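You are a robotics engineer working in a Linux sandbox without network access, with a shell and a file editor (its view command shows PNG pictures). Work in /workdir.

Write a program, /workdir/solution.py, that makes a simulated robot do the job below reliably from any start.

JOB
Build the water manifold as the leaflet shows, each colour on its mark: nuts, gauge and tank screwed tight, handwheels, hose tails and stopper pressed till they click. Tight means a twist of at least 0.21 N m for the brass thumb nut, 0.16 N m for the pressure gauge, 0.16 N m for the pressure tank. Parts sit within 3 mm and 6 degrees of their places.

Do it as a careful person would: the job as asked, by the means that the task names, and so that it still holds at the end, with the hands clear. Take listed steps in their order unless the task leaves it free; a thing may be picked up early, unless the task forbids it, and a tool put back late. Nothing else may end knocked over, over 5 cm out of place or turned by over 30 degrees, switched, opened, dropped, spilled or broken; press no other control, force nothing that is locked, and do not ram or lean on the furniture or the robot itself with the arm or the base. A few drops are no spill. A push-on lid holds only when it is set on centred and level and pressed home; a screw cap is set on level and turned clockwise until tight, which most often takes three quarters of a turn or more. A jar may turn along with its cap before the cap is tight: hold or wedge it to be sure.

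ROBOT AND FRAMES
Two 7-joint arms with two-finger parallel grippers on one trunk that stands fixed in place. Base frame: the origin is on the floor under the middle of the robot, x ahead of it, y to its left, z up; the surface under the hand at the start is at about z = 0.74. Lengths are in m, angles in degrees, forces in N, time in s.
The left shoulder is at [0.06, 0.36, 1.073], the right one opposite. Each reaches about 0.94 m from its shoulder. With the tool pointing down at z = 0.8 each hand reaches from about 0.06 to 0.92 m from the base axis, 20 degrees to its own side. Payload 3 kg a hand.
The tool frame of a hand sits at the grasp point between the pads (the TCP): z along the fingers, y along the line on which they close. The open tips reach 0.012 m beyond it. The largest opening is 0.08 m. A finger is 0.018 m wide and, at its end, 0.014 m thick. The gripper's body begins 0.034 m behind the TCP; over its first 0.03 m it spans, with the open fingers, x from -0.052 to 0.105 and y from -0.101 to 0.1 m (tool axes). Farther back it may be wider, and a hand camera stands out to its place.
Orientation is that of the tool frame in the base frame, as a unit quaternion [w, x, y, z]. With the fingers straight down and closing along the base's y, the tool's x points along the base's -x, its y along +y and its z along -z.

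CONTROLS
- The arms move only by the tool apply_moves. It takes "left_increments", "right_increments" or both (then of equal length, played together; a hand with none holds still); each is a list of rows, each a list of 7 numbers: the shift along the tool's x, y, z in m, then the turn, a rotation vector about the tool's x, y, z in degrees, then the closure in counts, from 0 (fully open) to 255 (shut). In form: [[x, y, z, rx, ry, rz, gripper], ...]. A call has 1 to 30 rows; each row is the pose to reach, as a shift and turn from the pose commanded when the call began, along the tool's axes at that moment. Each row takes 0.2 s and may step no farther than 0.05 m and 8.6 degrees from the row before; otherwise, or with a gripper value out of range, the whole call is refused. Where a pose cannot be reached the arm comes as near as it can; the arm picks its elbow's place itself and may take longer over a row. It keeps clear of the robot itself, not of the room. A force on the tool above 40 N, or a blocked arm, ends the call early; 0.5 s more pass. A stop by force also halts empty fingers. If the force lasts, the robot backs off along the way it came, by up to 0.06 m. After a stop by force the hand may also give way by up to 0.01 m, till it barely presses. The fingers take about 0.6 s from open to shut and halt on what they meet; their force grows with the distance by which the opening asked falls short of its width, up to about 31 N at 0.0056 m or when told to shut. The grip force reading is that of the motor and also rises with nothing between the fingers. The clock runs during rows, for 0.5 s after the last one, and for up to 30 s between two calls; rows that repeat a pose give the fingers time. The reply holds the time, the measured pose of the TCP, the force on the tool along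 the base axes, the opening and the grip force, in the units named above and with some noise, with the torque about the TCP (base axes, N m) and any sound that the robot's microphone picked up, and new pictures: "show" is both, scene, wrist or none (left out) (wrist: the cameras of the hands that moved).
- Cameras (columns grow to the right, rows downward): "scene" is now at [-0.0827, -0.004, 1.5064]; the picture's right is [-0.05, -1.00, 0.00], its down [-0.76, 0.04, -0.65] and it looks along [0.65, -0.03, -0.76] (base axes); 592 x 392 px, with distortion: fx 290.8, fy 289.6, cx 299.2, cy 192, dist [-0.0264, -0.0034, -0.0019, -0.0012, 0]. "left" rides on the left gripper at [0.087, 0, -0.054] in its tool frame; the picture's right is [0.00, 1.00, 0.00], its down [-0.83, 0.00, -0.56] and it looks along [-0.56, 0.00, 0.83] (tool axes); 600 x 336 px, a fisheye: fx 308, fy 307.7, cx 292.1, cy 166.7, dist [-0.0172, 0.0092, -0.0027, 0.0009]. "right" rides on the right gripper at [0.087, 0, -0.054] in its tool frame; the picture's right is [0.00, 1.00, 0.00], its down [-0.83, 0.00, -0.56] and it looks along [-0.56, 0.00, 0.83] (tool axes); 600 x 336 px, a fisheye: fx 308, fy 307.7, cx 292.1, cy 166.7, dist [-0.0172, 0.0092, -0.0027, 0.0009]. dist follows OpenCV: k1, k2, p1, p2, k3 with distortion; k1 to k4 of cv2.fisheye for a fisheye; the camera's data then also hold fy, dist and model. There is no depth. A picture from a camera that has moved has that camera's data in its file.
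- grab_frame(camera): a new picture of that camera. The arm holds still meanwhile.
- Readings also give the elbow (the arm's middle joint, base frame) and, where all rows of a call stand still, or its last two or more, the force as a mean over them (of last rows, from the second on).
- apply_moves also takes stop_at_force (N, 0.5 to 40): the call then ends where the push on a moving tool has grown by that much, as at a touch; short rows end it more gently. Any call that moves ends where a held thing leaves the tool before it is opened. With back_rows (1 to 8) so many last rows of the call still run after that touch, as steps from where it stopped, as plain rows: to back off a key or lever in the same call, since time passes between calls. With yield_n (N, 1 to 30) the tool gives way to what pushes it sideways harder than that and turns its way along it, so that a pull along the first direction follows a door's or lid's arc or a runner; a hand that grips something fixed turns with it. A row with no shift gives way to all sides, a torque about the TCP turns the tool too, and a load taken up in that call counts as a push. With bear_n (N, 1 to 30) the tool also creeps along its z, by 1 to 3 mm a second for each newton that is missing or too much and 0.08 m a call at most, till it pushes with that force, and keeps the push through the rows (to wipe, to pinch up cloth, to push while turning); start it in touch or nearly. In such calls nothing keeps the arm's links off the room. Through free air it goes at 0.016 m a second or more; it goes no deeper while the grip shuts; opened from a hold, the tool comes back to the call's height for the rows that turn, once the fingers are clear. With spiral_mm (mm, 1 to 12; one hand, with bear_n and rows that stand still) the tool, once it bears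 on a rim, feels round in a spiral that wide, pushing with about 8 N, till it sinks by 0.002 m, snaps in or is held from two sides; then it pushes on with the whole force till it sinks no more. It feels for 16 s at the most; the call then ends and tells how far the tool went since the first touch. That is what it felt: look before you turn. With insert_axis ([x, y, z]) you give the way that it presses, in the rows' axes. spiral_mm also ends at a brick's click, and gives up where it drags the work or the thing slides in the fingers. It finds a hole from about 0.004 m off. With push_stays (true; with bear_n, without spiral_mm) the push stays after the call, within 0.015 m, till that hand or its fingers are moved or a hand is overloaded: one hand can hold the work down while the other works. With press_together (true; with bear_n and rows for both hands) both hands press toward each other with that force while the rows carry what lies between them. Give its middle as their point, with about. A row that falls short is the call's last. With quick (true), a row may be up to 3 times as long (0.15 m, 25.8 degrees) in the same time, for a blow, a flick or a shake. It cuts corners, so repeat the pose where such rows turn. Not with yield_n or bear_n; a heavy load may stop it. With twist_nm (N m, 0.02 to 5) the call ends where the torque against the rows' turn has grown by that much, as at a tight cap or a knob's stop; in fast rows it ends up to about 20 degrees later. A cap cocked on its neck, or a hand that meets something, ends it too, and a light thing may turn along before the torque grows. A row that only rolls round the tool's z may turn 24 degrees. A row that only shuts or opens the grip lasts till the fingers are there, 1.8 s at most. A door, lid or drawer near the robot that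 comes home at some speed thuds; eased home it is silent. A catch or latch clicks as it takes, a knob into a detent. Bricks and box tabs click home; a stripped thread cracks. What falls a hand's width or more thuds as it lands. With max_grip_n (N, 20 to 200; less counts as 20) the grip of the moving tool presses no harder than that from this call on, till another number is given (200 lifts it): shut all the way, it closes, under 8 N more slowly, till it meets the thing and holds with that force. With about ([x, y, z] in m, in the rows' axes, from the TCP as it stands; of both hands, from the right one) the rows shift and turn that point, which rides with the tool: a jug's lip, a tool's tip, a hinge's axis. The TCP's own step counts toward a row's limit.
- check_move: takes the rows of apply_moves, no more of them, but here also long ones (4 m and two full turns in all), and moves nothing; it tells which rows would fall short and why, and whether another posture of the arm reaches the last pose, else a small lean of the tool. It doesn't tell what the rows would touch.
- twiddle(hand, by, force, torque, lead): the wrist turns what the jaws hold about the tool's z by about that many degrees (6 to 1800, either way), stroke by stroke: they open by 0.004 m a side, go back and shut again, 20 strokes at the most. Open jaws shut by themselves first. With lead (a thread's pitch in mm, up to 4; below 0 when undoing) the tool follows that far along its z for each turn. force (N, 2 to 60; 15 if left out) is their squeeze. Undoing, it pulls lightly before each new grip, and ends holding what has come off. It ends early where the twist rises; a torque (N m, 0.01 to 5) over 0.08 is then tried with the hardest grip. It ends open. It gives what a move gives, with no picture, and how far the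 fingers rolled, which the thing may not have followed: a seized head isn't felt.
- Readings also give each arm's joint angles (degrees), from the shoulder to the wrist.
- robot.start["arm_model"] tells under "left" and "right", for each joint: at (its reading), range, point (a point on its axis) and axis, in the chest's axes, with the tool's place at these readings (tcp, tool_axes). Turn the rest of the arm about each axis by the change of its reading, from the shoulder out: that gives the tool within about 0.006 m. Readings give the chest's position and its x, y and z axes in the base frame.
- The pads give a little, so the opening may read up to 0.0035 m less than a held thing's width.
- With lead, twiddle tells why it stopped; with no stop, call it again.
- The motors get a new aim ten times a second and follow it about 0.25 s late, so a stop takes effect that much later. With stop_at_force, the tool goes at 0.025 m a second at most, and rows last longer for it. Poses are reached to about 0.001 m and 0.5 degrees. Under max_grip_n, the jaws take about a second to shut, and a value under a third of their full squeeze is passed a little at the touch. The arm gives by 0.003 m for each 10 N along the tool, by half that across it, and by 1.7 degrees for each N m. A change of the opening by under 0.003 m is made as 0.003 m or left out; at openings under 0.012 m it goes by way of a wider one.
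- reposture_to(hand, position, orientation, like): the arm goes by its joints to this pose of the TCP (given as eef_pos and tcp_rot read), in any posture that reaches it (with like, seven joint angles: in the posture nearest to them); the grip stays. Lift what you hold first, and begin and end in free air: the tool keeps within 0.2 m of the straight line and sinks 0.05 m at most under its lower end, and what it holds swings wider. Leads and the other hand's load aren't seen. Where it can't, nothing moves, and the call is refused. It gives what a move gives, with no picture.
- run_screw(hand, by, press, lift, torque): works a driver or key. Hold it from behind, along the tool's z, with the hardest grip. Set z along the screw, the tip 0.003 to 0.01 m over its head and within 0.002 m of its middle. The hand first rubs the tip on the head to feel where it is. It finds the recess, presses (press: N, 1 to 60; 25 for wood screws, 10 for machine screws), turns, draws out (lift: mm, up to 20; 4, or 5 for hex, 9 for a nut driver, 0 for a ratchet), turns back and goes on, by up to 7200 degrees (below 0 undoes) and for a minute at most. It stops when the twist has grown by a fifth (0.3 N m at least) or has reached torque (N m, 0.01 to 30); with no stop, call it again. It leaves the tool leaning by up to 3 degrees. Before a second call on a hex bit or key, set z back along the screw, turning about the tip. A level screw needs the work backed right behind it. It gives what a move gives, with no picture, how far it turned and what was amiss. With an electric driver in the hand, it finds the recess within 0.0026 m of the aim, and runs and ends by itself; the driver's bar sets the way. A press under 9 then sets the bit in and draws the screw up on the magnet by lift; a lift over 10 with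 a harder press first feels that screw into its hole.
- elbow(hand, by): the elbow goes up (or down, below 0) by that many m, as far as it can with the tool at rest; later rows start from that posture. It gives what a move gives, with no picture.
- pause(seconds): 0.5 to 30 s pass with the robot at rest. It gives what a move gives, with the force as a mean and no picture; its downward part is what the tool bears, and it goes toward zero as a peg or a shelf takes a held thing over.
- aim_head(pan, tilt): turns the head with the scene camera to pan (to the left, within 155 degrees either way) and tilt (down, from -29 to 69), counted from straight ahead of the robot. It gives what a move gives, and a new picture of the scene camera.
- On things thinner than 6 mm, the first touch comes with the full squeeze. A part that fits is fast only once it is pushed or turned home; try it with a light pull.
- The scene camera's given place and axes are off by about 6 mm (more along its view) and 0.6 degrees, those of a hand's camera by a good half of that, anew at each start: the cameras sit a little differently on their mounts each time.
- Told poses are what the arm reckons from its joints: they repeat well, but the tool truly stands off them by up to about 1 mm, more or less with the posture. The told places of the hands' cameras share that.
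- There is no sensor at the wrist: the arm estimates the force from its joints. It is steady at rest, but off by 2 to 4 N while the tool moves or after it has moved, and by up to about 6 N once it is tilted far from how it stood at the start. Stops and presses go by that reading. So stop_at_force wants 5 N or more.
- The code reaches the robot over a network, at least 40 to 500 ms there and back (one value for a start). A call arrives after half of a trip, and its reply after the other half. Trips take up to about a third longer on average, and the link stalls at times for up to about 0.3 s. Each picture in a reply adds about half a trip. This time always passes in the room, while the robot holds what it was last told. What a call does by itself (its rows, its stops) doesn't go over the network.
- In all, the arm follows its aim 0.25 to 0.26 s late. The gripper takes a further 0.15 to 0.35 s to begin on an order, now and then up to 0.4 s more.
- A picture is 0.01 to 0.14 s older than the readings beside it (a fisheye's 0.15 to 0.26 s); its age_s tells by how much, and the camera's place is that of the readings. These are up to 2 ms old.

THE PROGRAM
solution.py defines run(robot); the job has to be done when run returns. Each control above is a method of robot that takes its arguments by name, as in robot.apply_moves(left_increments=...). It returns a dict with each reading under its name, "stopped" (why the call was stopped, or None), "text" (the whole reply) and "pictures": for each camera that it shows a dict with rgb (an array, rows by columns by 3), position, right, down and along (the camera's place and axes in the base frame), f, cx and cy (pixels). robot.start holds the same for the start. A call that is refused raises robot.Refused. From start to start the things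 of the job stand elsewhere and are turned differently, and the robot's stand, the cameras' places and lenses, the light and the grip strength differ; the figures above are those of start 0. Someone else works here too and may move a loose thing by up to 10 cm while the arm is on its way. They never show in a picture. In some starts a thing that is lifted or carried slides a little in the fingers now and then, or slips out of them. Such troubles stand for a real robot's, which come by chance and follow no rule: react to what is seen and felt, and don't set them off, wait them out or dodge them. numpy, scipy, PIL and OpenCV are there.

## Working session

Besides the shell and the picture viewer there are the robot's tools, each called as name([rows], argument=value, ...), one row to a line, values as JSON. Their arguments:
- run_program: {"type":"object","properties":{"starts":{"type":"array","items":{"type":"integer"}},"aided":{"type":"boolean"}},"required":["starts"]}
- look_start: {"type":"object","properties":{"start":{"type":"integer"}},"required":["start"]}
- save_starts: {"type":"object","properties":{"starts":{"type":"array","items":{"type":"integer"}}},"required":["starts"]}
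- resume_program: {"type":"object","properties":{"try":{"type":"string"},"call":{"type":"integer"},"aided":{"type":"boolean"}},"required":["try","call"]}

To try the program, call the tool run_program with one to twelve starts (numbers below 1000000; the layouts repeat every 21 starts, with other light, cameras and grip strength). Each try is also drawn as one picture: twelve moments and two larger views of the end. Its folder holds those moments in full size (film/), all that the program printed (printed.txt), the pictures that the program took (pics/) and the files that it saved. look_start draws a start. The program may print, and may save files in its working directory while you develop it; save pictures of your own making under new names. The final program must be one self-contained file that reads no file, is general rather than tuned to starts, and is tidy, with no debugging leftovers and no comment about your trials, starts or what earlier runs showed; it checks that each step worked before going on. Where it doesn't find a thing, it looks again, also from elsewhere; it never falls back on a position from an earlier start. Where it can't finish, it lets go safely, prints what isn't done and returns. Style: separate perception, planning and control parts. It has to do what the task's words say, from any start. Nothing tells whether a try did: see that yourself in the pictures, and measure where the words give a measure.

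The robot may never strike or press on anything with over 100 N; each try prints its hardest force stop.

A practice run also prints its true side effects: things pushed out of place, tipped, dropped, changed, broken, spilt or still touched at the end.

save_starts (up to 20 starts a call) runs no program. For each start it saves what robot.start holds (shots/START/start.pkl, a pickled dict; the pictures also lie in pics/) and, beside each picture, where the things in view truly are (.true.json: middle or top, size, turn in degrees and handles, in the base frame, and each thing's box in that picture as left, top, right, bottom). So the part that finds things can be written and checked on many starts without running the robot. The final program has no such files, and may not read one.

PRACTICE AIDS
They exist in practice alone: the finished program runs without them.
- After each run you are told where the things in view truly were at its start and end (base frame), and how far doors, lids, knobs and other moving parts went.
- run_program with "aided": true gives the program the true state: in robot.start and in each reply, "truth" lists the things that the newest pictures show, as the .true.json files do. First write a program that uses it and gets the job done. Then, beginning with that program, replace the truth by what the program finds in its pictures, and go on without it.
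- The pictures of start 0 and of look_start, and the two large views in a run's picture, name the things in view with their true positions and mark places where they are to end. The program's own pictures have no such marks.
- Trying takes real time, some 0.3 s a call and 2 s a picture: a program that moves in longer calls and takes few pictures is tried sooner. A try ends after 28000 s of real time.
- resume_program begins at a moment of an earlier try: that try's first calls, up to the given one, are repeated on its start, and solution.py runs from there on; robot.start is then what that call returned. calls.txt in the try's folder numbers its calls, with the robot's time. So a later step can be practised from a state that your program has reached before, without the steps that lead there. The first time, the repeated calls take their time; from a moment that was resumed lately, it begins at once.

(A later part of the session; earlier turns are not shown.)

View /workdir/v/a.png

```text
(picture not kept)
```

```bash
cd /workdir; cat dev/src/20_shapes.py
```

```text
# ======================================================================================
# Shapes of the kit, the bench and the hand (tables in mm)
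# ======================================================================================

RED, BLUE, BRASS, BLACK, PALE, GREY, WOOD, BENCH, HOLE = range(9)


@dataclass
class Solid:
    """A convex piece of one colour: the points that span it, and points all over its surface."""
    colour: int
    corners: np.ndarray
    skin: np.ndarray

    @cached_property
    def bounds(self):
        return self.corners.min(0), self.corners.max(0)


def circle(radius, height, count):
    angles = np.arange(count) * 2 * np.pi / count
    return np.column_stack([radius * np.cos(angles), radius * np.sin(angles), np.full(count, height)])


def lathe(colour, *profile, at=(0, 0)):
    """A turned piece from (height, radius) pairs."""
    edge = np.array([(profile[0][0], 0), *profile, (profile[-1][0], 0)], float)
    stations = np.vstack([np.linspace(a, b, int(norm(b - a) / 4) + 1, endpoint=False) for a, b in zip(edge, edge[1:])])
    skin = np.vstack([circle(radius, height, int(1.6 * radius) + 1) for height, radius in stations])
    corners = np.vstack([circle(radius, height, 32) for height, radius in profile])
    return Solid(colour, (corners + [*at, 0]) * MM, (skin + [*at, 0]) * MM)


def cuboid(colour, *spans, spacing=5):
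    grid = np.array(list(itertools.product(*(np.linspace(a, b, int((b - a) / spacing) + 2) for a, b in spans))))
    outside = ((grid == grid.min(0)) | (grid == grid.max(0))).any(1)
    return Solid(colour, np.array(list(itertools.product(*spans))) * MM, grid[outside] * MM)


@dataclass(eq=False)
class Kind:
    """One sort of part. Its z runs along its axis, from the foot that goes on or into the block."""
    name: str
    solids: list
    count: int = 1
    rests: tuple = (0,)        # the tilts at which it rests on a level top
    leans: tuple = ()          # tilts at which it may lean on something
    grips: tuple = ()          # (height of the TCP, width, angles between the hand and the axis)
    flat_ends: bool = False    # whether the fingers can take it by its ends
    touch: float = 0.0         # height of its foot over the block where it can first meet something
    lodged: float = 0.0        # height of its foot from which on it stays by itself
    entered: float = 0.0       # height of its foot once it is on or in, before it is pressed or screwed
    seated: float = 0.0        # height of its foot in the end
    clicks: bool = False
    turns: float = 0.0
    torque: float = 0.0

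    @cached_property
    def skin(self):
        return np.vstack([solid.skin for solid in self.solids])

    @cached_property
    def length(self):
        return self.skin[:, 2].max()

    @cached_property
    def middle(self):
        return (self.skin.min(0) + self.skin.max(0)) / 2

    @cached_property
    def radius(self):
        return norm(self.skin - self.middle).max()

    @cached_property
    def colours(self):
        return sorted({solid.colour for solid in self.solids})

    @property
    def is_tippy(self):
        """Whether it has to be screwed in some way before it stands firm."""
        return self.turns > 0 and self.entered < 0

    @property
    def pitch(self):
        return (self.entered - self.seated) / self.turns

    @cached_property
    def installed(self):
        """What shows of it above the block."""
        solids = [solid for solid in self.solids if solid.bounds[1][2] > 1 * MM - self.seated]
        return replace(self, solids=solids)


@dataclass(eq=False)
class Body:
    kind: Kind
    pose: Pose
    views: tuple = ()          # the views that show it in this pose
    doubtful: bool = False     # whether they could as well show something else

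    @property
    def centre(self):
        return self.pose.apply(self.kind.middle)

    @property
    def tilt(self):
        return angle_between(self.pose.z, UP)

    @cached_property
    def skin(self):
        return self.pose.apply(self.kind.skin)


ALONG, ACROSS, REVERSED = (0, 25, 45), (90, 70, 110, 130), (180, 155)


def cartridge(name, colour):
    return Kind(f"{name} cartridge", [
        lathe(BRASS, (0, 10.5), (0.8, 11.3), (24, 11.3)), lathe(colour, (24, 14.9), (31.5, 14.9)),
        lathe(BRASS, (31.5, 5.7), (51, 5.7)), lathe(BRASS, (51, 4), (60.5, 4))],
        count=2, rests=(0, 81), leans=(60, 100), grips=((45, 11.4, ALONG), (12, 22.6, ACROSS)), flat_ends=True,
        lodged=-10 * MM, entered=-24 * MM, seated=-24 * MM)


def hose_tail(name, colour, count):
    return Kind(f"{name} hose tail", [
        lathe(colour, (0, 4.5), (1.5, 5.8), (24.3, 5.8)), lathe(colour, (24.3, 10.2), (37.8, 10.2)),
        lathe(colour, (37.8, 4.7), (62, 4.7)), *(lathe(colour, (foot, 5.9), (foot + 7, 4.8)) for foot in (41, 48, 55))],
        count=count, rests=(0, 90, 180), leans=(70, 110), flat_ends=True,
        grips=((55, 11.5, ALONG), (12, 11.6, ACROSS + REVERSED), (24, 20.4, ACROSS), (29, 20.4, ACROSS), (34, 20.4, ACROSS)),
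        lodged=-8 * MM, entered=-22.7 * MM, seated=-24 * MM, clicks=True)


def handwheel(name, colour):
    return Kind(f"{name} handwheel", [
        lathe(colour, (0, 15), (3, 16.4), (12, 16.4), (14.5, 14.9)), lathe(PALE, (14.5, 6.55), (15, 6.55))],
        count=2, rests=(0, 180), leans=(35, 90, 145), grips=((13, 33.4, ALONG), (7, 33.4, (135,)), (1.5, 33.4, REVERSED)),
        touch=37 * MM, lodged=33.2 * MM, entered=29.3 * MM, seated=28 * MM, clicks=True)


THREAD = lathe(BRASS, (0, 4.7), (1, 5.7), (12, 5.7))
CARTRIDGES = {RED: cartridge("red", RED), BLUE: cartridge("blue", BLUE)}
HANDWHEELS = {RED: handwheel("red", RED), BLUE: handwheel("blue", BLUE)}
STOPPER = Kind("blanking stopper", [lathe(BLACK, (0, 4.3), (2, 5.8), (24.3, 5.8)), lathe(BLACK, (24.3, 10.3), (37.7, 10.3))],
               rests=(0, 79, 180), leans=(100,), flat_ends=True,
               grips=((38, 20.6, ALONG), (11, 11.6, ACROSS + REVERSED), (31, 20.6, ACROSS)),
               lodged=-8 * MM, entered=-22.7 * MM, seated=-24 * MM, clicks=True)
TAILS = {RED: hose_tail("red", RED, 1), BLUE: hose_tail("blue", BLUE, 2), BLACK: STOPPER}
NUT = Kind("thumb nut", [lathe(BLACK, (0, 3), (0.1, 3)), lathe(BRASS, (0.1, 7), (6.2, 7)),
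                         lathe(BRASS, (6.2, 14.85), (15.3, 14.85)), lathe(BLACK, (15.3, 3), (15.4, 3))],
           count=2, rests=(0, 180), leans=(35, 90, 145), grips=((15, 28.6, ALONG), (9, 28.6, (135,)), (2, 28.6, REVERSED)),
           touch=30 * MM, lodged=24 * MM, entered=19.3 * MM, seated=13 * MM, turns=6.0, torque=0.21)
GAUGE = Kind("pressure gauge", [THREAD, lathe(BRASS, (12, 8.4), (31.4, 8.4)), lathe(BLACK, (31.4, 20.6), (49.5, 20.6)),
                                lathe(PALE, (49.5, 19.2), (50, 19.2))],
             rests=(0, 65, 90, 180), flat_ends=True,
             grips=((47, 41.2, ALONG), (19, 16.8, ACROSS), (15, 16.8, ACROSS + REVERSED)),
             lodged=-3.8 * MM, entered=-7.5 * MM, seated=-12 * MM, turns=3.0, torque=0.16)
TANK = Kind("pressure tank", [
    THREAD, lathe(BRASS, (12, 9), (32, 9)), lathe(BLACK, (101, 3.8), (111.6, 3.8)),
    lathe(BRASS, (32, 11), (36, 19), (40, 23.6), (44, 25.1), (89, 25.1), (93, 23.6), (97, 19), (101, 11))],
    rests=(0, 90), leans=(75,), grips=((85, 50.2, ALONG), (55, 50.2, ACROSS)),
    lodged=-3.8 * MM, entered=-7.5 * MM, seated=-12 * MM, turns=3.0, torque=0.16)
ROUND_PARTS = [*CARTRIDGES.values(), *TAILS.values(), *HANDWHEELS.values(), NUT, GAUGE, TANK]

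PORT_XS, END_X, VALVE_ROW, TAIL_ROW = (-78, -26, 26, 78), 134, -30, 30
VALVE_MARKS, TAIL_MARKS = (BLUE, BLUE, RED, RED), (BLUE, BLUE, RED, BLACK)
PLATE = Kind("keeper plate", [cuboid(GREY, (-149, 149), (-16, 16), (0, 5)),
                              *(lathe(HOLE, (5, 8), (5.1, 8), at=(x, 0)) for x in PORT_XS),
                              *(lathe(HOLE, (5, 4), (5.1, 4), at=(x, 0)) for x in (-END_X, END_X))],
             touch=37 * MM, lodged=12 * MM, entered=8 * MM, seated=8 * MM)


def mark(colour, radius, x, y):
    return lathe(colour, (0, radius), (0.1, radius), at=(x, y))


# The block's origin lies on its top, amid the coloured marks.
MARKS = Kind("marks", [*(mark(colour, 17.5, x, VALVE_ROW) for x, colour in zip(PORT_XS, VALVE_MARKS)),
                       *(mark(colour, 13, x, TAIL_ROW) for x, colour in zip(PORT_XS, TAIL_MARKS)),
                       *(mark(BRASS, 10.4, x, TAIL_ROW) for x in (-END_X, END_X))])
BLOCK = Kind("block", [
    cuboid(WOOD, (-173, 173), (-72, 68), (-50, -38)), cuboid(PALE, (-158, 158), (-60, 56), (-38, 0)),
    cuboid(BLUE, (-184, -158), (-7, 7), (-27, -13)), cuboid(RED, (158, 184), (-7, 7), (-27, -13)), *MARKS.solids,
    *(lathe(BRASS, (0, 7), (8, 7), at=(x, VALVE_ROW)) for x in (-END_X, END_X)),
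    *(lathe(GREY, (8, 3), (30, 3), at=(x, VALVE_ROW)) for x in (-END_X, END_X))])
BLOCK_HEIGHT, BOARD_HEIGHT, BENCH_HEIGHT = 50 * MM, 9 * MM, 0.74

# The board's origin lies amid its top; it carries ring holders and two cradles for the plate.
BOARD = Kind("board", [cuboid(WOOD, (-420, 420), (-165, 165), (-0.1, 0), spacing=1000)])
BOARD_RIM = Kind("rim", [*(cuboid(WOOD, (-420, 420), (y, y), (-9, 0)) for y in (-165, 165)),
                         *(cuboid(WOOD, (x, x), (-165, 165), (-9, 0)) for x in (-420, 420))])
HOLDERS = Kind("holders", [
    *(lathe(WOOD, (0, radius), (height, radius), at=(side * x, y)) for side in (-1, 1) for x, y, radius, height in (
        (250, -125, 12, 12), (325, -125, 12, 12), (250, 20, 17.5, 8), (325, 20, 17.5, 8), (270, 115, 18, 12))),
    *(cuboid(WOOD, (x - 5, x + 5), (-137, -93), (0, 10)) for x in (-104, 104))])

# The leaflet's origin lies amid its lower edge, with y up the sheet.
LEAFLET = Kind("leaflet", [cuboid(GREY, (-210, 210), (0, 300), (-1, 0))])
LEAFLET_SLOPE = 62


@dataclass(eq=False)
class Slot:
    """The place of a part on the block."""
    kind: Kind
    x: float
    y: float

    def pose(self, block, height):
        return block @ Pose([self.x * MM, self.y * MM, height])

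    def __str__(self):
        return f"{self.kind.name} at {self.x:+} mm along the block"


# The parts in the order that the leaflet gives.
SLOTS = [*(Slot(CARTRIDGES[colour], x, VALVE_ROW) for x, colour in zip(PORT_XS, VALVE_MARKS)),
         Slot(PLATE, 0, VALVE_ROW), Slot(NUT, -END_X, VALVE_ROW), Slot(NUT, END_X, VALVE_ROW),
         *(Slot(TAILS[colour], x, TAIL_ROW) for x, colour in zip(PORT_XS, TAIL_MARKS)),
         *(Slot(HANDWHEELS[colour], x, VALVE_ROW) for x, colour in zip(PORT_XS, VALVE_MARKS)),
         Slot(GAUGE, -END_X, TAIL_ROW), Slot(TANK, END_X, TAIL_ROW)]


def hand_boxes(gap):
    """The hand as boxes in the tool frame: the fingers, then palm, housing, camera, stalk and wrist."""
    h = gap / 2 / MM
    finger = [((-9, 9), (h, h + 14), (-34, 12)), ((-10, 10), (h, h + 19), (-34, -6)), ((-11, 11), (h, h + 26), (-34, -16))]
    mirrored = [(x, (-y[1], -y[0]), z) for x, y, z in finger]
    body = [((-18, 18), (-101, 101), (-60, -34)), ((-23, 23), (-102, 102), (-100, -60)), ((-27, 27), (-70, 70), (-100, -40)),
            ((-53, -25), (-20, 20), (-82, -38)), ((70, 118), (-20, 20), (-85, -41)), ((25, 75), (-12, 12), (-100, -60)),
            ((-60, 60), (-60, 60), (-290, -100))]
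    return np.array(finger + mirrored + body) * MM


FINGER_BOXES, FINGER_REACH, WIDEST_OPENING = 6, 12 * MM, 80 * MM

# The edges of a pad that the hand's camera sees, as pairs of ends; y counts from the pad's face.
PAD_EDGES = np.array([((8.13, 4, 10.14), (8.13, 8.5, 10.14)), ((8.13, 10.07, 7.1), (8.13, 10.07, -2.7)),
                      ((5.1, 8.37, -5.75), (-5.1, 8.37, -5.75)), ((-8.13, 8.5, -5.75), (-8.13, 4, -5.75))]) * MM


def box_corners(boxes):
    return boxes[:, [0, 1, 2], np.array(list(itertools.product((0, 1), repeat=3)))]
```

```bash
cd /workdir; for d in runs/017_start17 runs/023_start25 runs/023_start44 runs/023_start73 runs/023_start22 runs/024_start49 runs/024_start61; do echo "== $d: "; awk '/===== pressure tank/{f=1} f' $d/log.txt | awk '/aim . +\(.*open 64/{g=1} g' | grep -v "block ag" | uniq | sed 's/stopped in row.*since the first/../' | cut -c1-190 | head -14; done
```

```text
== runs/017_start17: 
 511  1088 aim R  (0.501 0.112 0.876) spin 122 tilt 0 open 64 cost 5
 515  1098 load pressure tank firm 0.29 slid 0.29 ag 0.90 n 66 was [ 0.23  0.   84.76] [-0. -0. -1.] is [-0.29  0.81 84.5 ] [ 0.01  0.   -1.  ]
 518  1103 touch excess -2.2
 521  1106 height 4.3 entered -7.5 off [-0.08  0.29]
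 522  1108 height -0.3 entered -7.5 off [0.12 0.09]
 523  1109 height -0.3 entered -7.5 off [-0.09  0.45]
 525  1117    > apply_moves {'bear_n': 12, 'spiral_mm': 4} .. touch: [0.0009, -0.0016, -0.0074]']
 526  1118 height -7.8 entered -7.5 off [ 0.89 -1.59]
 528  1124 pull rise 0.0 sank 0.8
 530  1127 aim R  (0.501 0.110 0.874) spin -40 tilt 0 open 60 cost 4
 545  1181    > twiddle {'by': 180, 'force': 25, 'torque': 0.22, 'lead': 1.5000000000000002} the twist at the wrist rose to the torque asked for ['fingers rolled: 64.0', 'strokes: 3']
== runs/023_start25: 
 551  1245 aim R  (0.635 -0.244 0.876) spin 125 tilt 0 open 64 cost 3
 555  1254 load pressure tank firm 0.55 slid 0.77 ag 0.55 n 39 was [ 0.05  0.   84.75] [-0. -0. -1.] is [ 2.97  0.51 84.03] [-0.03  0.01 -1.  ]
 558  1259 touch excess 0.2
 560  1262 height 3.7 entered -7.5 off [0.35 0.83]
 561  1264 height -0.5 entered -7.5 off [0.22 0.28]
 562  1265 height -0.5 entered -7.5 off [0.53 0.08]
 564  1272    > apply_moves {'bear_n': 12, 'spiral_mm': 4} .. touch: [0.0007, -0.0021, -0.0064]']
 565  1274 height -7.0 entered -7.5 off [ 2.25 -3.76]
 567  1280 pull rise -0.0 sank 1.4
 569  1283 aim R  (0.635 -0.243 0.874) spin -40 tilt 0 open 60 cost 1
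 585  1342    > twiddle {'by': 180, 'force': 25, 'torque': 0.22, 'lead': 1.5000000000000002} the twist at the wrist rose to the torque asked for ['fingers rolled: 111.0', 'strokes: 3']
== runs/023_start44: 
 518  1159 aim L  (0.513 0.107 0.877) spin 17 tilt 0 open 64 cost 1
 522  1167 load pressure tank firm 0.74 slid 0.65 ag 0.35 n 34 was [-0.3   0.   85.78] [-0. -0. -1.] is [-0.7  -1.29 86.16] [-0.    0.01 -1.  ]
 526  1173 touch excess -1.3
 528  1175 height 3.8 entered -7.5 off [-0.77 -0.23]
 529  1177 height -1.2 entered -7.5 off [-0.12  0.12]
 530  1179 height -2.2 entered -7.5 off [0.44 0.67]
 532  1190    > apply_moves {'bear_n': 12, 'spiral_mm': 4} .. touch: [-0.0033, -0.0011, -0.0001]']
 533  1191 height -7.9 entered -7.5 off [-4.  -1.1]
 535  1198 pull rise -0.1 sank 0.6
 537  1201 aim L  (0.513 0.107 0.874) spin -140 tilt 0 open 60 cost 1
 554  1257    > twiddle {'by': 180, 'force': 25, 'torque': 0.22, 'lead': 1.5000000000000002} the twist at the wrist rose to the torque asked for ['fingers rolled: 64.0', 'strokes: 3']
== runs/023_start73: 
 556  1175 aim L  (0.588 -0.193 0.876) spin 15 tilt 0 open 64 cost 7
 560  1183 load pressure tank firm 0.42 slid 0.36 ag 0.73 n 52 was [ 0.05 -0.   84.85] [ 0. -0. -1.] is [-1.76  0.06 84.68] [ 0.01  0.   -1.  ]
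 561  1184 load pressure tank firm 0.25 slid 0.32 ag 0.95 n 54 was [-1.76  0.06 84.68] [ 0.01  0.   -1.  ] is [-1.91  0.11 85.04] [ 0.  0. -1.]
 564  1189 touch excess -1.7
 567  1192 height 3.3 entered -7.5 off [0.13 0.6 ]
 568  1194 height -0.2 entered -7.5 off [0.02 0.8 ]
 569  1196 height -0.2 entered -7.5 off [0.12 0.6 ]
 571  1215    > apply_moves {'bear_n': 12, 'spiral_mm': 4} .. touch: [-0.0005, 0.0016, -0.0082]']
 572  1216 height -8.6 entered -7.5 off [-0.08  1.66]
 574  1223 pull rise 0.0 sank 0.4
 576  1225 aim L  (0.587 -0.193 0.874) spin -140 tilt 0 open 60 cost 7
 593  1282    > twiddle {'by': 180, 'force': 25, 'torque': 0.22, 'lead': 1.5000000000000002} the twist at the wrist rose to the torque asked for ['fingers rolled: 41.0', 'strokes: 2']
== runs/023_start22: 
 501  1114 aim L  (0.612 -0.112 0.876) spin 16 tilt 0 open 64 cost 4
 505  1122 load pressure tank firm 0.51 slid 0.49 ag 0.63 n 44 was [ 0.27 -0.   85.28] [-0. -0. -1.] is [-4.08 -1.17 83.77] [ 0.04  0.   -1.  ]
 506  1123 load pressure tank firm 0.48 slid 0.46 ag 0.61 n 34 was [-4.08 -1.17 83.77] [ 0.04  0.   -1.  ] is [-4.15 -1.48 83.53] [ 0.03  0.   -1.  ]
 511  1130 height 4.2 entered -7.5 off [-0.79 -0.16]
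 512  1133 height -9.5 entered -7.5 off [0.66 0.37]
 514  1140 pull rise 0.0 sank 0.8
 516  1143 aim L  (0.613 -0.113 0.874) spin -140 tilt 0 open 60 cost 4
 532  1197    > twiddle {'by': 180, 'force': 25, 'torque': 0.22, 'lead': 1.5000000000000002} the twist at the wrist rose to the torque asked for ['fingers rolled: 64.0', 'strokes: 3']
== runs/024_start49: 
 529  1086 aim L  (0.636 -0.195 0.877) spin 16 tilt 0 open 64 cost 7
 533  1094 load pressure tank firm 0.49 slid 0.58 ag 0.63 n 45 was [ 0.27  0.   85.53] [ 0. -0. -1.] is [-0.24 -1.2  85.37] [ 0.  0. -1.]
 537  1099    > apply_moves {'stop_at_force': 7}  ['left hand out of reach, approached as far as the arm can: row 2 (row 2: the arm is stretched; short by 0.003 m and 0.0 degrees)']
 538  1100 SETBACK the arm did not get to its pose
 539  1101    > apply_moves {}  ['left hand out of reach, approached as far as the arm can: row 3 (row 3: the arm is stretched; short by 0.013 m and 0.0 degrees)']
 540  1101    check: left hand would fall short: row 1, 2, 3 (row 1: the arm is stretched; short by 0.011 m and 0.0 degrees; no clear posture reaches the last pose from here; it does with th
 546  1111 scene:  MISSING []
 546  1111 aim L  (0.637 -0.194 0.877) spin -13 tilt 0 open 64 cost 9
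 550  1118 load pressure tank firm 0.44 slid 0.47 ag 0.68 n 50 was [-0.24 -1.2  85.37] [ 0.  0. -1.] is [-0.78 -1.93 85.21] [ 0.01  0.   -1.  ]
 551  1120 load pressure tank firm 0.61 slid 0.51 ag 0.44 n 32 was [-0.78 -1.93 85.21] [ 0.01  0.   -1.  ] is [-0.9  -2.43 85.75] [ 0.  0. -1.]
 555  1126    > apply_moves {}  ['left hand out of reach, approached as far as the arm can: row 1 (row 1: the arm is stretched; short by 0.011 m and 1.0 degrees)']
 557  1128 height 3.9 entered -7.5 off [0.37 0.96]
 558  1130 height -10.9 entered -7.5 off [ 0.02 -0.9 ]
 560  1141 pull rise -0.0 sank 1.1
== runs/024_start61: 
 536  1201 aim L  (0.524 -0.219 0.876) spin 4 tilt 0 open 64 cost 8
 540  1210 load pressure tank firm 0.50 slid 0.62 ag 0.57 n 39 was [ 0.26  0.   85.16] [ 0.  0. -1.] is [ 0.73  0.42 85.63] [ 0.    0.01 -1.  ]
 547  1221 height 4.5 entered -7.5 off [ 0.62 -0.51]
 548  1223 height -8.6 entered -7.5 off [0.69 0.37]
 550  1230 pull rise -0.0 sank 0.4
 552  1234 aim L  (0.523 -0.219 0.873) spin -150 tilt 0 open 60 cost 7
 570  1293    > twiddle {'by': 180, 'force': 25, 'torque': 0.22, 'lead': 1.5000000000000002} the twist at the wrist rose to the torque asked for ['fingers rolled: 42.0', 'strokes: 2']
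```

```bash
cd /workdir; cat dev/src/30_views.py
```

```text
# ======================================================================================
# Perception: pictures, colours and the fitting of shapes
# ======================================================================================

USUAL_WHITE = np.array([200.0, 190, 175])


def sample(image, pixels):
    """The image at (column, row) positions, given in an array of rows and columns; zero outside it."""
    return cv2.remap(image, pixels.astype(np.float32), None, cv2.INTER_LINEAR)


def fill(canvas, pixels, value):
    hull = cv2.convexHull(np.clip(pixels * 16, -1e6, 1e6).astype(np.int32))
    cv2.fillConvexPoly(canvas, hull, value, shift=4)


def chroma(rgb):
    """Redness and yellowness, which hardly change with light and shade."""
    return -np.diff(np.log(rgb + 4.0), axis=-1)


def haze(image):
    small = cv2.resize(image, None, fx=1 / 8, fy=1 / 8, interpolation=cv2.INTER_AREA)
    return cv2.resize(cv2.GaussianBlur(small, (0, 0), 3), image.shape[::-1])


def rimmed(patches, colour):
    """True on those of the patches that have the colour along a good part of their rim."""
    count, labels = cv2.connectedComponents(patches.astype(np.uint8))
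    owners = cv2.dilate(labels.astype(np.float32), np.ones((5, 5))).astype(int) * ~patches
    shares = np.bincount(owners.flat, colour.flat, count) / (np.bincount(owners.flat, minlength=count) + 1)
    return patches & (shares > 0.13)[labels]


def colour_odds(rgb, white):
    """For each colour, from -1 (surely not) to 1 (surely), given how the camera shows the block's top."""
    smooth = cv2.GaussianBlur(rgb, (0, 0), 0.6)
    redness, yellowness = np.moveaxis(chroma(smooth) - chroma(white), -1, 0).astype(np.float32)
    light = smooth[..., 0] / np.float32(white[0])
    red = expit((redness - 0.48 - 0.2 * np.maximum(yellowness - 0.2, 0)) / 0.04)
    blue = expit((-0.27 - yellowness - 0.5 * redness) / 0.04)
    brass = expit((yellowness - 0.7) / 0.05) * (1 - red)
    grey = expit((0.2 - yellowness - 0.5 * redness) / 0.03) * (1 - blue)
    brown = np.clip(1 - red - blue - brass - grey, 1e-4, 1)
    ground = haze(brown * light) / haze(brown)
    dark = expit((np.minimum(0.45, 0.8 * ground) - light) / 0.03)
    sooty = expit((0.5 - light / ground) / 0.04) * expit((0.36 - redness) / 0.03)
    black = np.maximum(grey * dark + brown * sooty, expit((0.36 - light / ground) / 0.03) * brass)
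    black *= 1 - cv2.dilate(blue, np.ones((5, 5)))
    bright = expit((light / ground - 1.03) / 0.03)
    brass = np.maximum(brass, bright * expit((yellowness - 0.26 - 2.8 * redness) / 0.04) * expit((yellowness - 0.1) / 0.03))
    brass = np.maximum(brass, bright * cv2.morphologyEx(brass, cv2.MORPH_CLOSE, np.ones((9, 9))))
    glare = (smooth[..., :2] > np.minimum(1.12 * white[:2], 245)).all(-1) & (brass < 0.5)
    brass = np.maximum(brass, rimmed(glare, brass))
    fringe = cv2.dilate(brass * (1 - black), np.ones((5, 5))) * cv2.dilate(np.maximum(grey * (1 - dark), blue), np.ones((5, 5)))
    brass = np.maximum(brass, fringe * brown)
    wood = expit((0.14 + 1.3 * redness - yellowness) / 0.025)
    chances = [red, blue, brass, black, grey * (1 - dark), grey, brown * wood, brown * (1 - wood), 1 - grey]
    return 2 * np.stack(chances, -1) - 1


class View:
    """A picture of a wrist camera, with the state of its arm."""

    def __init__(self, picture, side, joints, tool, gap):
        self.rgb, self.side, self.joints, self.told_tool, self.gap = picture["rgb"], side, joints, tool, gap
        self.focal, self.middle = np.array([picture["f"], picture["fy"]]), np.array([picture["cx"], picture["cy"]])
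        self.distortion = np.r_[picture["dist"][::-1], 1]
        self.told = Pose(picture["position"], axes_from(picture["along"], picture["down"]))
        self.pose, self.tool, self.white = self.told, tool, USUAL_WHITE

    def calibrate(self, calibration):
        deflection = calibration.deflection(self.joints)
        self.pose, self.tool = deflection @ self.told @ calibration.mount, deflection @ self.told_tool @ calibration.fingers
        if self.white is not calibration.white:
            self.white = calibration.white
            self.__dict__.pop("odds", None)
        return self

    def project(self, points):
        local = self.pose.local(points)
        off_axis = norm(local[..., :2])[..., None] + 1e-12
        angle = np.minimum(np.arctan2(off_axis, local[..., 2:]), 1.6)
        return self.middle + self.focal * angle * np.polyval(self.distortion, angle ** 2) * local[..., :2] / off_axis

    @cached_property
    def open(self):
        """1 where the picture shows the scene, 0 at its rim and on the fingers."""
        rows, columns = np.indices(self.rgb.shape[:2])
        mask = (np.hypot(columns - self.middle[0], rows - self.middle[1]) < 1.02 * self.focal[0]).astype(np.uint8)
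        for corners in box_corners(hand_boxes(self.gap)[:FINGER_BOXES]):
            fill(mask, self.project(self.tool.apply(corners)), 0)
        return cv2.erode(mask, np.ones((7, 7), np.uint8), borderValue=0).astype(np.float32)

    @cached_property
    def odds(self):
        return colour_odds(self.shades, self.white) * self.open[..., None]

    @cached_property
    def shades(self):
        return self.rgb.astype(np.float32)

    def shows(self, points):
        return sample(self.open, self.project(np.reshape(points, (1, -1, 3))))[0] > 0.5

    def steepness(self, point):
        return angle_between(self.pose.p - point, UP)


class Lens:
    """An ideal camera at `eye` that is aimed at `target`; its picture is in metres at the target."""

    def __init__(self, eye, target):
        self.eye, self.distance = eye, norm(target - eye)
        self.pose = Pose(eye, swing(UP, target - eye))

    def project(self, points):
        local = self.pose.local(points)
        return self.distance * local[..., :2] / np.maximum(local[..., 2:], 0.05 * self.distance)

    def back_to_front(self, body):
        eye = body.pose.local(self.eye)
        level = [abs(np.clip(eye[2], solid.bounds[0][2], solid.bounds[1][2]) - eye[2]) for solid in body.kind.solids]
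        return [body.kind.solids[i] for i in np.argsort(level, kind="stable")[::-1]]

    def neighbours(self, bodies, radius):
        """The solids of other bodies near the target in the picture, each with its body and its picture."""
        for body in bodies:
            depth = self.pose.local(body.centre)[2]
            if depth > 2 * body.kind.radius and norm(self.project(body.centre)) > radius + 2 * body.kind.radius * self.distance / depth:
                continue
            for solid in body.kind.solids:
                points = body.pose.apply(solid.corners if len(solid.corners) > 8 or depth > 2 * body.kind.radius else solid.skin)
                points = points[unit(points - self.eye) @ self.pose.z > 0.2]
                if len(points) > 2:
                    yield body, solid, self.project(points)

    def may_hide(self, body, solid, points):
        """Whether the solid lies nearer to the eye than each of the points."""
        eye, points = body.pose.local(self.eye), body.pose.local(points)
        nearest = np.clip(points, *solid.bounds)
        return ((points - nearest) * (eye - nearest)).sum(-1) < 0


def hull_of(flat):
    """Indices of the convex hull of flat points, and the outward normal of the edge after each."""
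    ring = cv2.convexHull((flat / MM).astype(np.float32), returnPoints=False)[:, 0]
    edges = unit(flat[np.roll(ring, -1)] - flat[ring])
    return ring, edges[:, ::-1] * [1, -1]


def outside_by(flat, points):
    """How far each point lies outside the convex hull of the flat points (negative inside)."""
    ring, normals = hull_of(flat)
    return (points @ normals.T - (flat[ring] * normals).sum(1)).max(1)


def outline(body, eye, others=(), spacing=1.5 * MM):
    """Points on the body's visible colour borders, their tangents, the colour within and the body's own colour beyond, or -1."""
    lens = Lens(eye, body.centre)
    spacing = max(spacing, body.kind.radius / 100)
    solids = lens.back_to_front(body)
    corners = [body.pose.apply(solid.corners) for solid in solids]
    flats = [lens.project(points) for points in corners]
    found = []
    for i, solid in enumerate(solids):
        ring, normals = hull_of(flats[i])
        start, step = corners[i][ring], corners[i][np.roll(ring, -1)] - corners[i][ring]
        lengths = norm(step) * norm(np.cross(unit(step), unit(start - eye))) + 1e-9
        along = np.arange(spacing / 2, lengths.sum(), spacing)
        edge = np.searchsorted(np.cumsum(lengths), along)
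        points = start[edge] + step[edge] * (1 - (np.cumsum(lengths)[edge] - along) / lengths[edge])[:, None]
        flat, beyond = lens.project(points), np.full(len(points), -1)
        for behind, solid_behind in zip(flats[:i], solids):
            beyond[outside_by(behind, flat + 0.5 * MM * normals[edge]) < 0] = solid_behind.colour
        keep = beyond != solid.colour
        for screen in flats[i + 1:]:
            keep &= outside_by(screen, flat) > 0.5 * MM
        found.append((points[keep], unit(step[edge])[keep], np.full(keep.sum(), solid.colour), beyond[keep]))
    columns = [np.concatenate(column) for column in zip(*found)]
    points, _, within, beyond = columns
    flat, keep = lens.project(points), np.ones(len(points), bool)
    for other, solid, screen in lens.neighbours(others, body.kind.radius):
        lost = lens.may_hide(other, solid, points) | (within == solid.colour) & (beyond < 0)   # behind it, or before its like
        if lost.any():
            keep &= ~lost | (outside_by(screen, flat) > 0.5 * MM)
    return [column[keep] for column in columns]


@dataclass
class Borders:
    """How far a view shows a border off each point of an outline (in pixels), and how sure that is.

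    `slopes` tells how each point moves towards its border as the body shifts and turns about its centre.
    """
    slopes: np.ndarray
    offsets: np.ndarray
    weights: np.ndarray

    @staticmethod
    def joined(many):
        return Borders(*(np.concatenate(column) for column in zip(*((b.slopes, b.offsets, b.weights) for b in many))))

    def step(self, scale, stiffness, moved):
        """The change that best meets the borders, against a spring that is already stretched by `moved`."""
        step, spring = np.zeros(len(moved)), stiffness.T @ stiffness
        for _ in range(5):
            trust = self.weights / (1 + ((self.offsets - self.slopes @ step) / scale) ** 2)
            step = np.linalg.solve(self.slopes.T @ (trust[:, None] * self.slopes) + spring,
                                   self.slopes.T @ (trust * self.offsets) - spring @ moved)
        return step

    def judge(self, body, step):
        tolerance = 0.75 + 0.4 * MM * norm(self.slopes[:, :3])
        misses = np.where(self.weights > 0.3, np.minimum(np.abs(self.offsets - self.slopes @ step) / tolerance, 1), 1)
        return Fit(body, len(misses), int((misses < 1).sum()), misses.mean() if len(misses) else 1.0)


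class Scan:
    """Lines across an outline in a view; they reach so many pixels to each side, from within to without."""

    SPAN = 6   # half pixels on either side of a step that are compared

    def __init__(self, view, points, tangents, reach):
        pixels = view.project(points)
        normals = unit(view.project(points + 0.1 * MM * tangents) - pixels)[:, ::-1] * [1, -1]
        steps = np.arange(-2 * reach - self.SPAN, 2 * reach + self.SPAN + 1) / 2
        self.lines, self.index = pixels[:, None] + steps[:, None] * normals[:, None], np.arange(self.SPAN, len(steps) - self.SPAN)
        self.steps, self.each = steps[self.index], np.arange(len(points))
        moves = [view.project(points + 0.1 * MM * direction) - pixels for direction in np.eye(3)]
        self.slopes = (np.stack(moves, 1) * normals[:, None]).sum(2) / (0.1 * MM)

    def fall(self, profiles, span=SPAN):
        """By how much the profiles along the lines fall at each step."""
        return sum(profiles[:, self.index - k] - profiles[:, self.index + k] for k in range(1, span + 1)) / span

    def peaks(self, merit):
        """The best step of each line, its offset in pixels, and whether the merit truly peaks there."""
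        best = np.clip(merit.argmax(1), 1, len(self.index) - 2)
        before, peak, after = (merit[self.each, best + k] for k in (-1, 0, 1))
        offsets = self.steps[best] + 0.25 * np.clip((after - before) / np.maximum(2 * peak - before - after, 1e-6), -1, 1)
        return best, offsets, peak >= np.maximum(before, after)


def find_borders(view, body, reach, others=()):
    """Looks up to `reach` pixels to each side of the outline: by colour, and over a short reach by sharpness."""
    points, tangents, within, beyond = outline(body, view.pose.p, others)
    if not len(points):
        return Borders(np.zeros((0, 6)), np.zeros(0), np.zeros(0))
    scan = Scan(view, points, tangents, reach)
    shades, odds = sample(view.shades, scan.lines), sample(view.odds, scan.lines)
    contrast = np.maximum(scan.fall(odds[scan.each, :, within]), -scan.fall(odds[scan.each, :, beyond]) * (beyond[:, None] >= 0)) / 2
    if body.kind is PLATE:   # it may lie over things of its own grey
        contrast = np.maximum(contrast, np.minimum(2 * np.abs(scan.fall(np.log(shades.mean(2) + 20))), 0.5))
    merit = contrast * (1 - 0.3 * (scan.steps / reach) ** 2) if reach > 2 else norm(scan.fall(shades, 2))
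    best, offsets, peaked = scan.peaks(merit)
    weights = np.clip(2.5 * contrast[scan.each, best] - 0.25, 0, 1) * peaked
    shown = sample(view.open, scan.lines[:, [scan.SPAN - 2, scan.lines.shape[1] // 2, 1 - scan.SPAN]]).min(1) > 0.9
    return Borders(np.hstack([scan.slopes, np.cross(points - body.centre, scan.slopes)])[shown], offsets[shown], weights[shown])


@dataclass
class Fit:
    body: Body
    shown: int         # the number of outline points that the pictures could show
    support: int       # the number of them that lie on a border there
    error: float       # how far the outline lies off the borders, from 0 to 1

    @property
    def agreement(self):
        return self.support / max(self.shown, 1)


SWELL = 0.4   # pixels by which glare and blur may widen a whole outline
FREE = (0.02, 0.02, 0.02, 30, 30, 30)
FLAT = (0.05, 0.05, 1e-5, 0.005, 0.005, 30)
RESTING = (0.02, 0.02, 0.1 * MM, 0.005, 0.005, 20)
AT_HEIGHT = (0.02, 0.02, 0.1 * MM, 5, 5, 20)
UNROLLED = (0.02, 0.02, 0.02, 0.005, 30, 30)
TOUCH_UP = (2 * MM, 2 * MM, 0.1 * MM, 0.2, 0.2, 2)
NUDGED = (3 * MM, 3 * MM, 0.5 * MM, 0.005, 0.005, 0.5)
IN_HAND = (0.7 * MM, 2 * MM, 0.7 * MM, 0.5, 1, 0.5)
SLID_IN_HAND = (2 * MM, 2 * MM, 4 * MM, 3, 5, 2)
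IN_SLOT = (0.2 * MM, 0.2 * MM, 5 * MM, 0.1, 0.1, 0.1)


def springs(leeway):
    return 1 / np.r_[leeway[:3], np.radians(leeway[3:])]


def fit_pose(body, views, reaches=(6, 4, 3, 2, 2), leeway=FREE, axes=np.eye(3), others=()):
    """Moves the body until its outline meets the views; `leeway` limits shifts and turns along `axes`."""
    stiffness = block_diag(springs(leeway)[:, None] * np.kron(np.eye(2), axes.T), 1 / SWELL)
    start, moved = body, np.zeros(6)
    for reach in reaches:
        borders = Borders.joined([find_borders(view, body, reach, others) for view in views])
        borders.slopes = np.column_stack([borders.slopes, np.ones(len(borders.slopes))])
        step = borders.step(0.4 * reach, stiffness, np.r_[moved, 0])
        moved += step[:6]
        body = Body(body.kind, start.pose.turned(spun(moved[3:]), start.centre).shifted(moved[:3]), tuple(views))
    return borders.judge(body, step)


class Chip:
    """An undistorted cut-out of a view round a point, without what other bodies hide or account for."""

    def __init__(self, view, centre, radius, others, cell=1.5 * MM, hiding=True):
        self.lens, self.cell, self.half = Lens(view.pose.p, centre), cell, int(radius / cell)
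        span = np.arange(-self.half, self.half + 1) * cell
        self.points = self.lens.pose.apply(np.stack([*np.meshgrid(span, span), np.full((len(span),) * 2, self.lens.distance)], -1))
        self.odds = np.ascontiguousarray(np.moveaxis(sample(view.odds, view.project(self.points)), -1, 0))
        masks = np.zeros((len(self.odds) + 1, *self.odds.shape[1:]), np.uint8)
        for body, solid, flat in self.lens.neighbours(others, 1.5 * radius):
            accounted = range(HOLE) if body.kind is LEAFLET else {solid.colour, BLACK, PALE, GREY}
            for channel in [-1] if hiding and self.lens.may_hide(body, solid, centre) else accounted:
                fill(masks[channel], self.half + flat / cell, 1)
        masks = np.array([cv2.dilate(mask, np.ones((3, 3), np.uint8)) for mask in masks]) > 0
        self.odds[masks[-1] | masks[:-1] & (self.odds > 0)] = 0

    def project(self, points):
        return self.half + self.lens.project(points) / self.cell

    def paint(self, body):
        """The body's colours in this picture, without their blurred borders."""
        canvas = np.full(self.odds.shape[1:], 255, np.uint8)
        for solid in self.lens.back_to_front(body):
            fill(canvas, self.project(body.pose.apply(solid.corners)), solid.colour)
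        cross = cv2.getStructuringElement(cv2.MORPH_CROSS, (3, 3))
        canvas[cv2.morphologyEx(canvas, cv2.MORPH_GRADIENT, cross) > 0] = 255
        return canvas

    def evidence(self, body):
        """The colour odds summed over the body's picture, the area of it that shows and its whole area, in square mm."""
        canvas = self.paint(body)
        rows, columns = np.nonzero(canvas != 255)
        odds = self.odds[canvas[rows, columns], rows, columns]
        return (self.cell / MM) ** 2 * np.array([odds.sum(), np.count_nonzero(odds), len(odds)])

    def evidence_when_shifted(self, body, shifts):
        """The same sum, with the body shifted in the picture by each of `shifts`."""
        canvas = self.paint(body)
        left, top, width, height = cv2.boundingRect((canvas != 255).astype(np.uint8))
        cut = canvas[top:top + height, left:left + width]
        response = sum(cv2.matchTemplate(self.odds[colour], (cut == colour).astype(np.float32), cv2.TM_CCORR)
                       for colour in body.kind.colours)
        return (self.cell / MM) ** 2 * sample(response, shifts + [left, top])

    def blobs(self):
        """The area, colour and middle of each patch in a part's colour."""
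        for colour in (RED, BLUE, BRASS, BLACK, PALE):
            mask = cv2.morphologyEx((self.odds[colour] > 0.3).astype(np.uint8), cv2.MORPH_OPEN, np.ones((3, 3), np.uint8))
            _, labels, stats, _ = cv2.connectedComponentsWithStats(mask)
            for label, area in enumerate(stats[1:, 4] * (self.cell / MM) ** 2, 1):
                yield area, colour, self.points[labels == label].mean(0)


class FloorPlan:
    """The colour odds on a level plane, from the views that look most steeply on each spot."""

    def __init__(self, views, height, middle, half_size, cell=3 * MM):
        self.cell = cell
        self.corner = np.r_[np.subtract(middle[:2], half_size), height]
        rows, columns = np.indices((2 * np.array(half_size)[::-1] / cell).astype(int))
        self.points = self.corner + np.stack([columns, rows, 0 * rows], -1) * cell
        total, weight = 0, 1e-9
        for view in views:
            pixels = view.project(self.points)
            steep = (unit(view.pose.p - self.points)[..., 2:] ** 10).astype(np.float32)
            total = total + steep * sample(view.odds, pixels)
            weight = weight + steep * sample(view.open, pixels)[..., None]
        self.odds = (total / weight).astype(np.float32)

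    def match(self, patches, yaws):
        """Where a flat pattern of (colour, weight, corners) fits best: its pose, and its mean odds."""
        best = (-np.inf, None)
        for yaw in yaws:
            turned = [(corners @ turn(UP, yaw).T)[:, :2] / self.cell for _, _, corners in patches]
            low, high = np.floor(np.vstack(turned).min(0)), np.ceil(np.vstack(turned).max(0))
            templates = {colour: np.zeros((high - low + 1).astype(int)[::-1], np.float32) for colour, _, _ in patches}
            for (colour, weight, _), flat in zip(patches, turned):
                fill(templates[colour], flat - low, weight)
            response = sum(cv2.matchTemplate(np.ascontiguousarray(self.odds[..., colour]), template, cv2.TM_CCORR)
                           for colour, template in templates.items())
            _, peak, _, place = cv2.minMaxLoc(response / sum(np.abs(t).sum() for t in templates.values()))
            if peak > best[0]:
                best = (peak, flat_pose(self.corner + np.r_[place - low, 0] * self.cell, yaw))
        return best[1], best[0]
```

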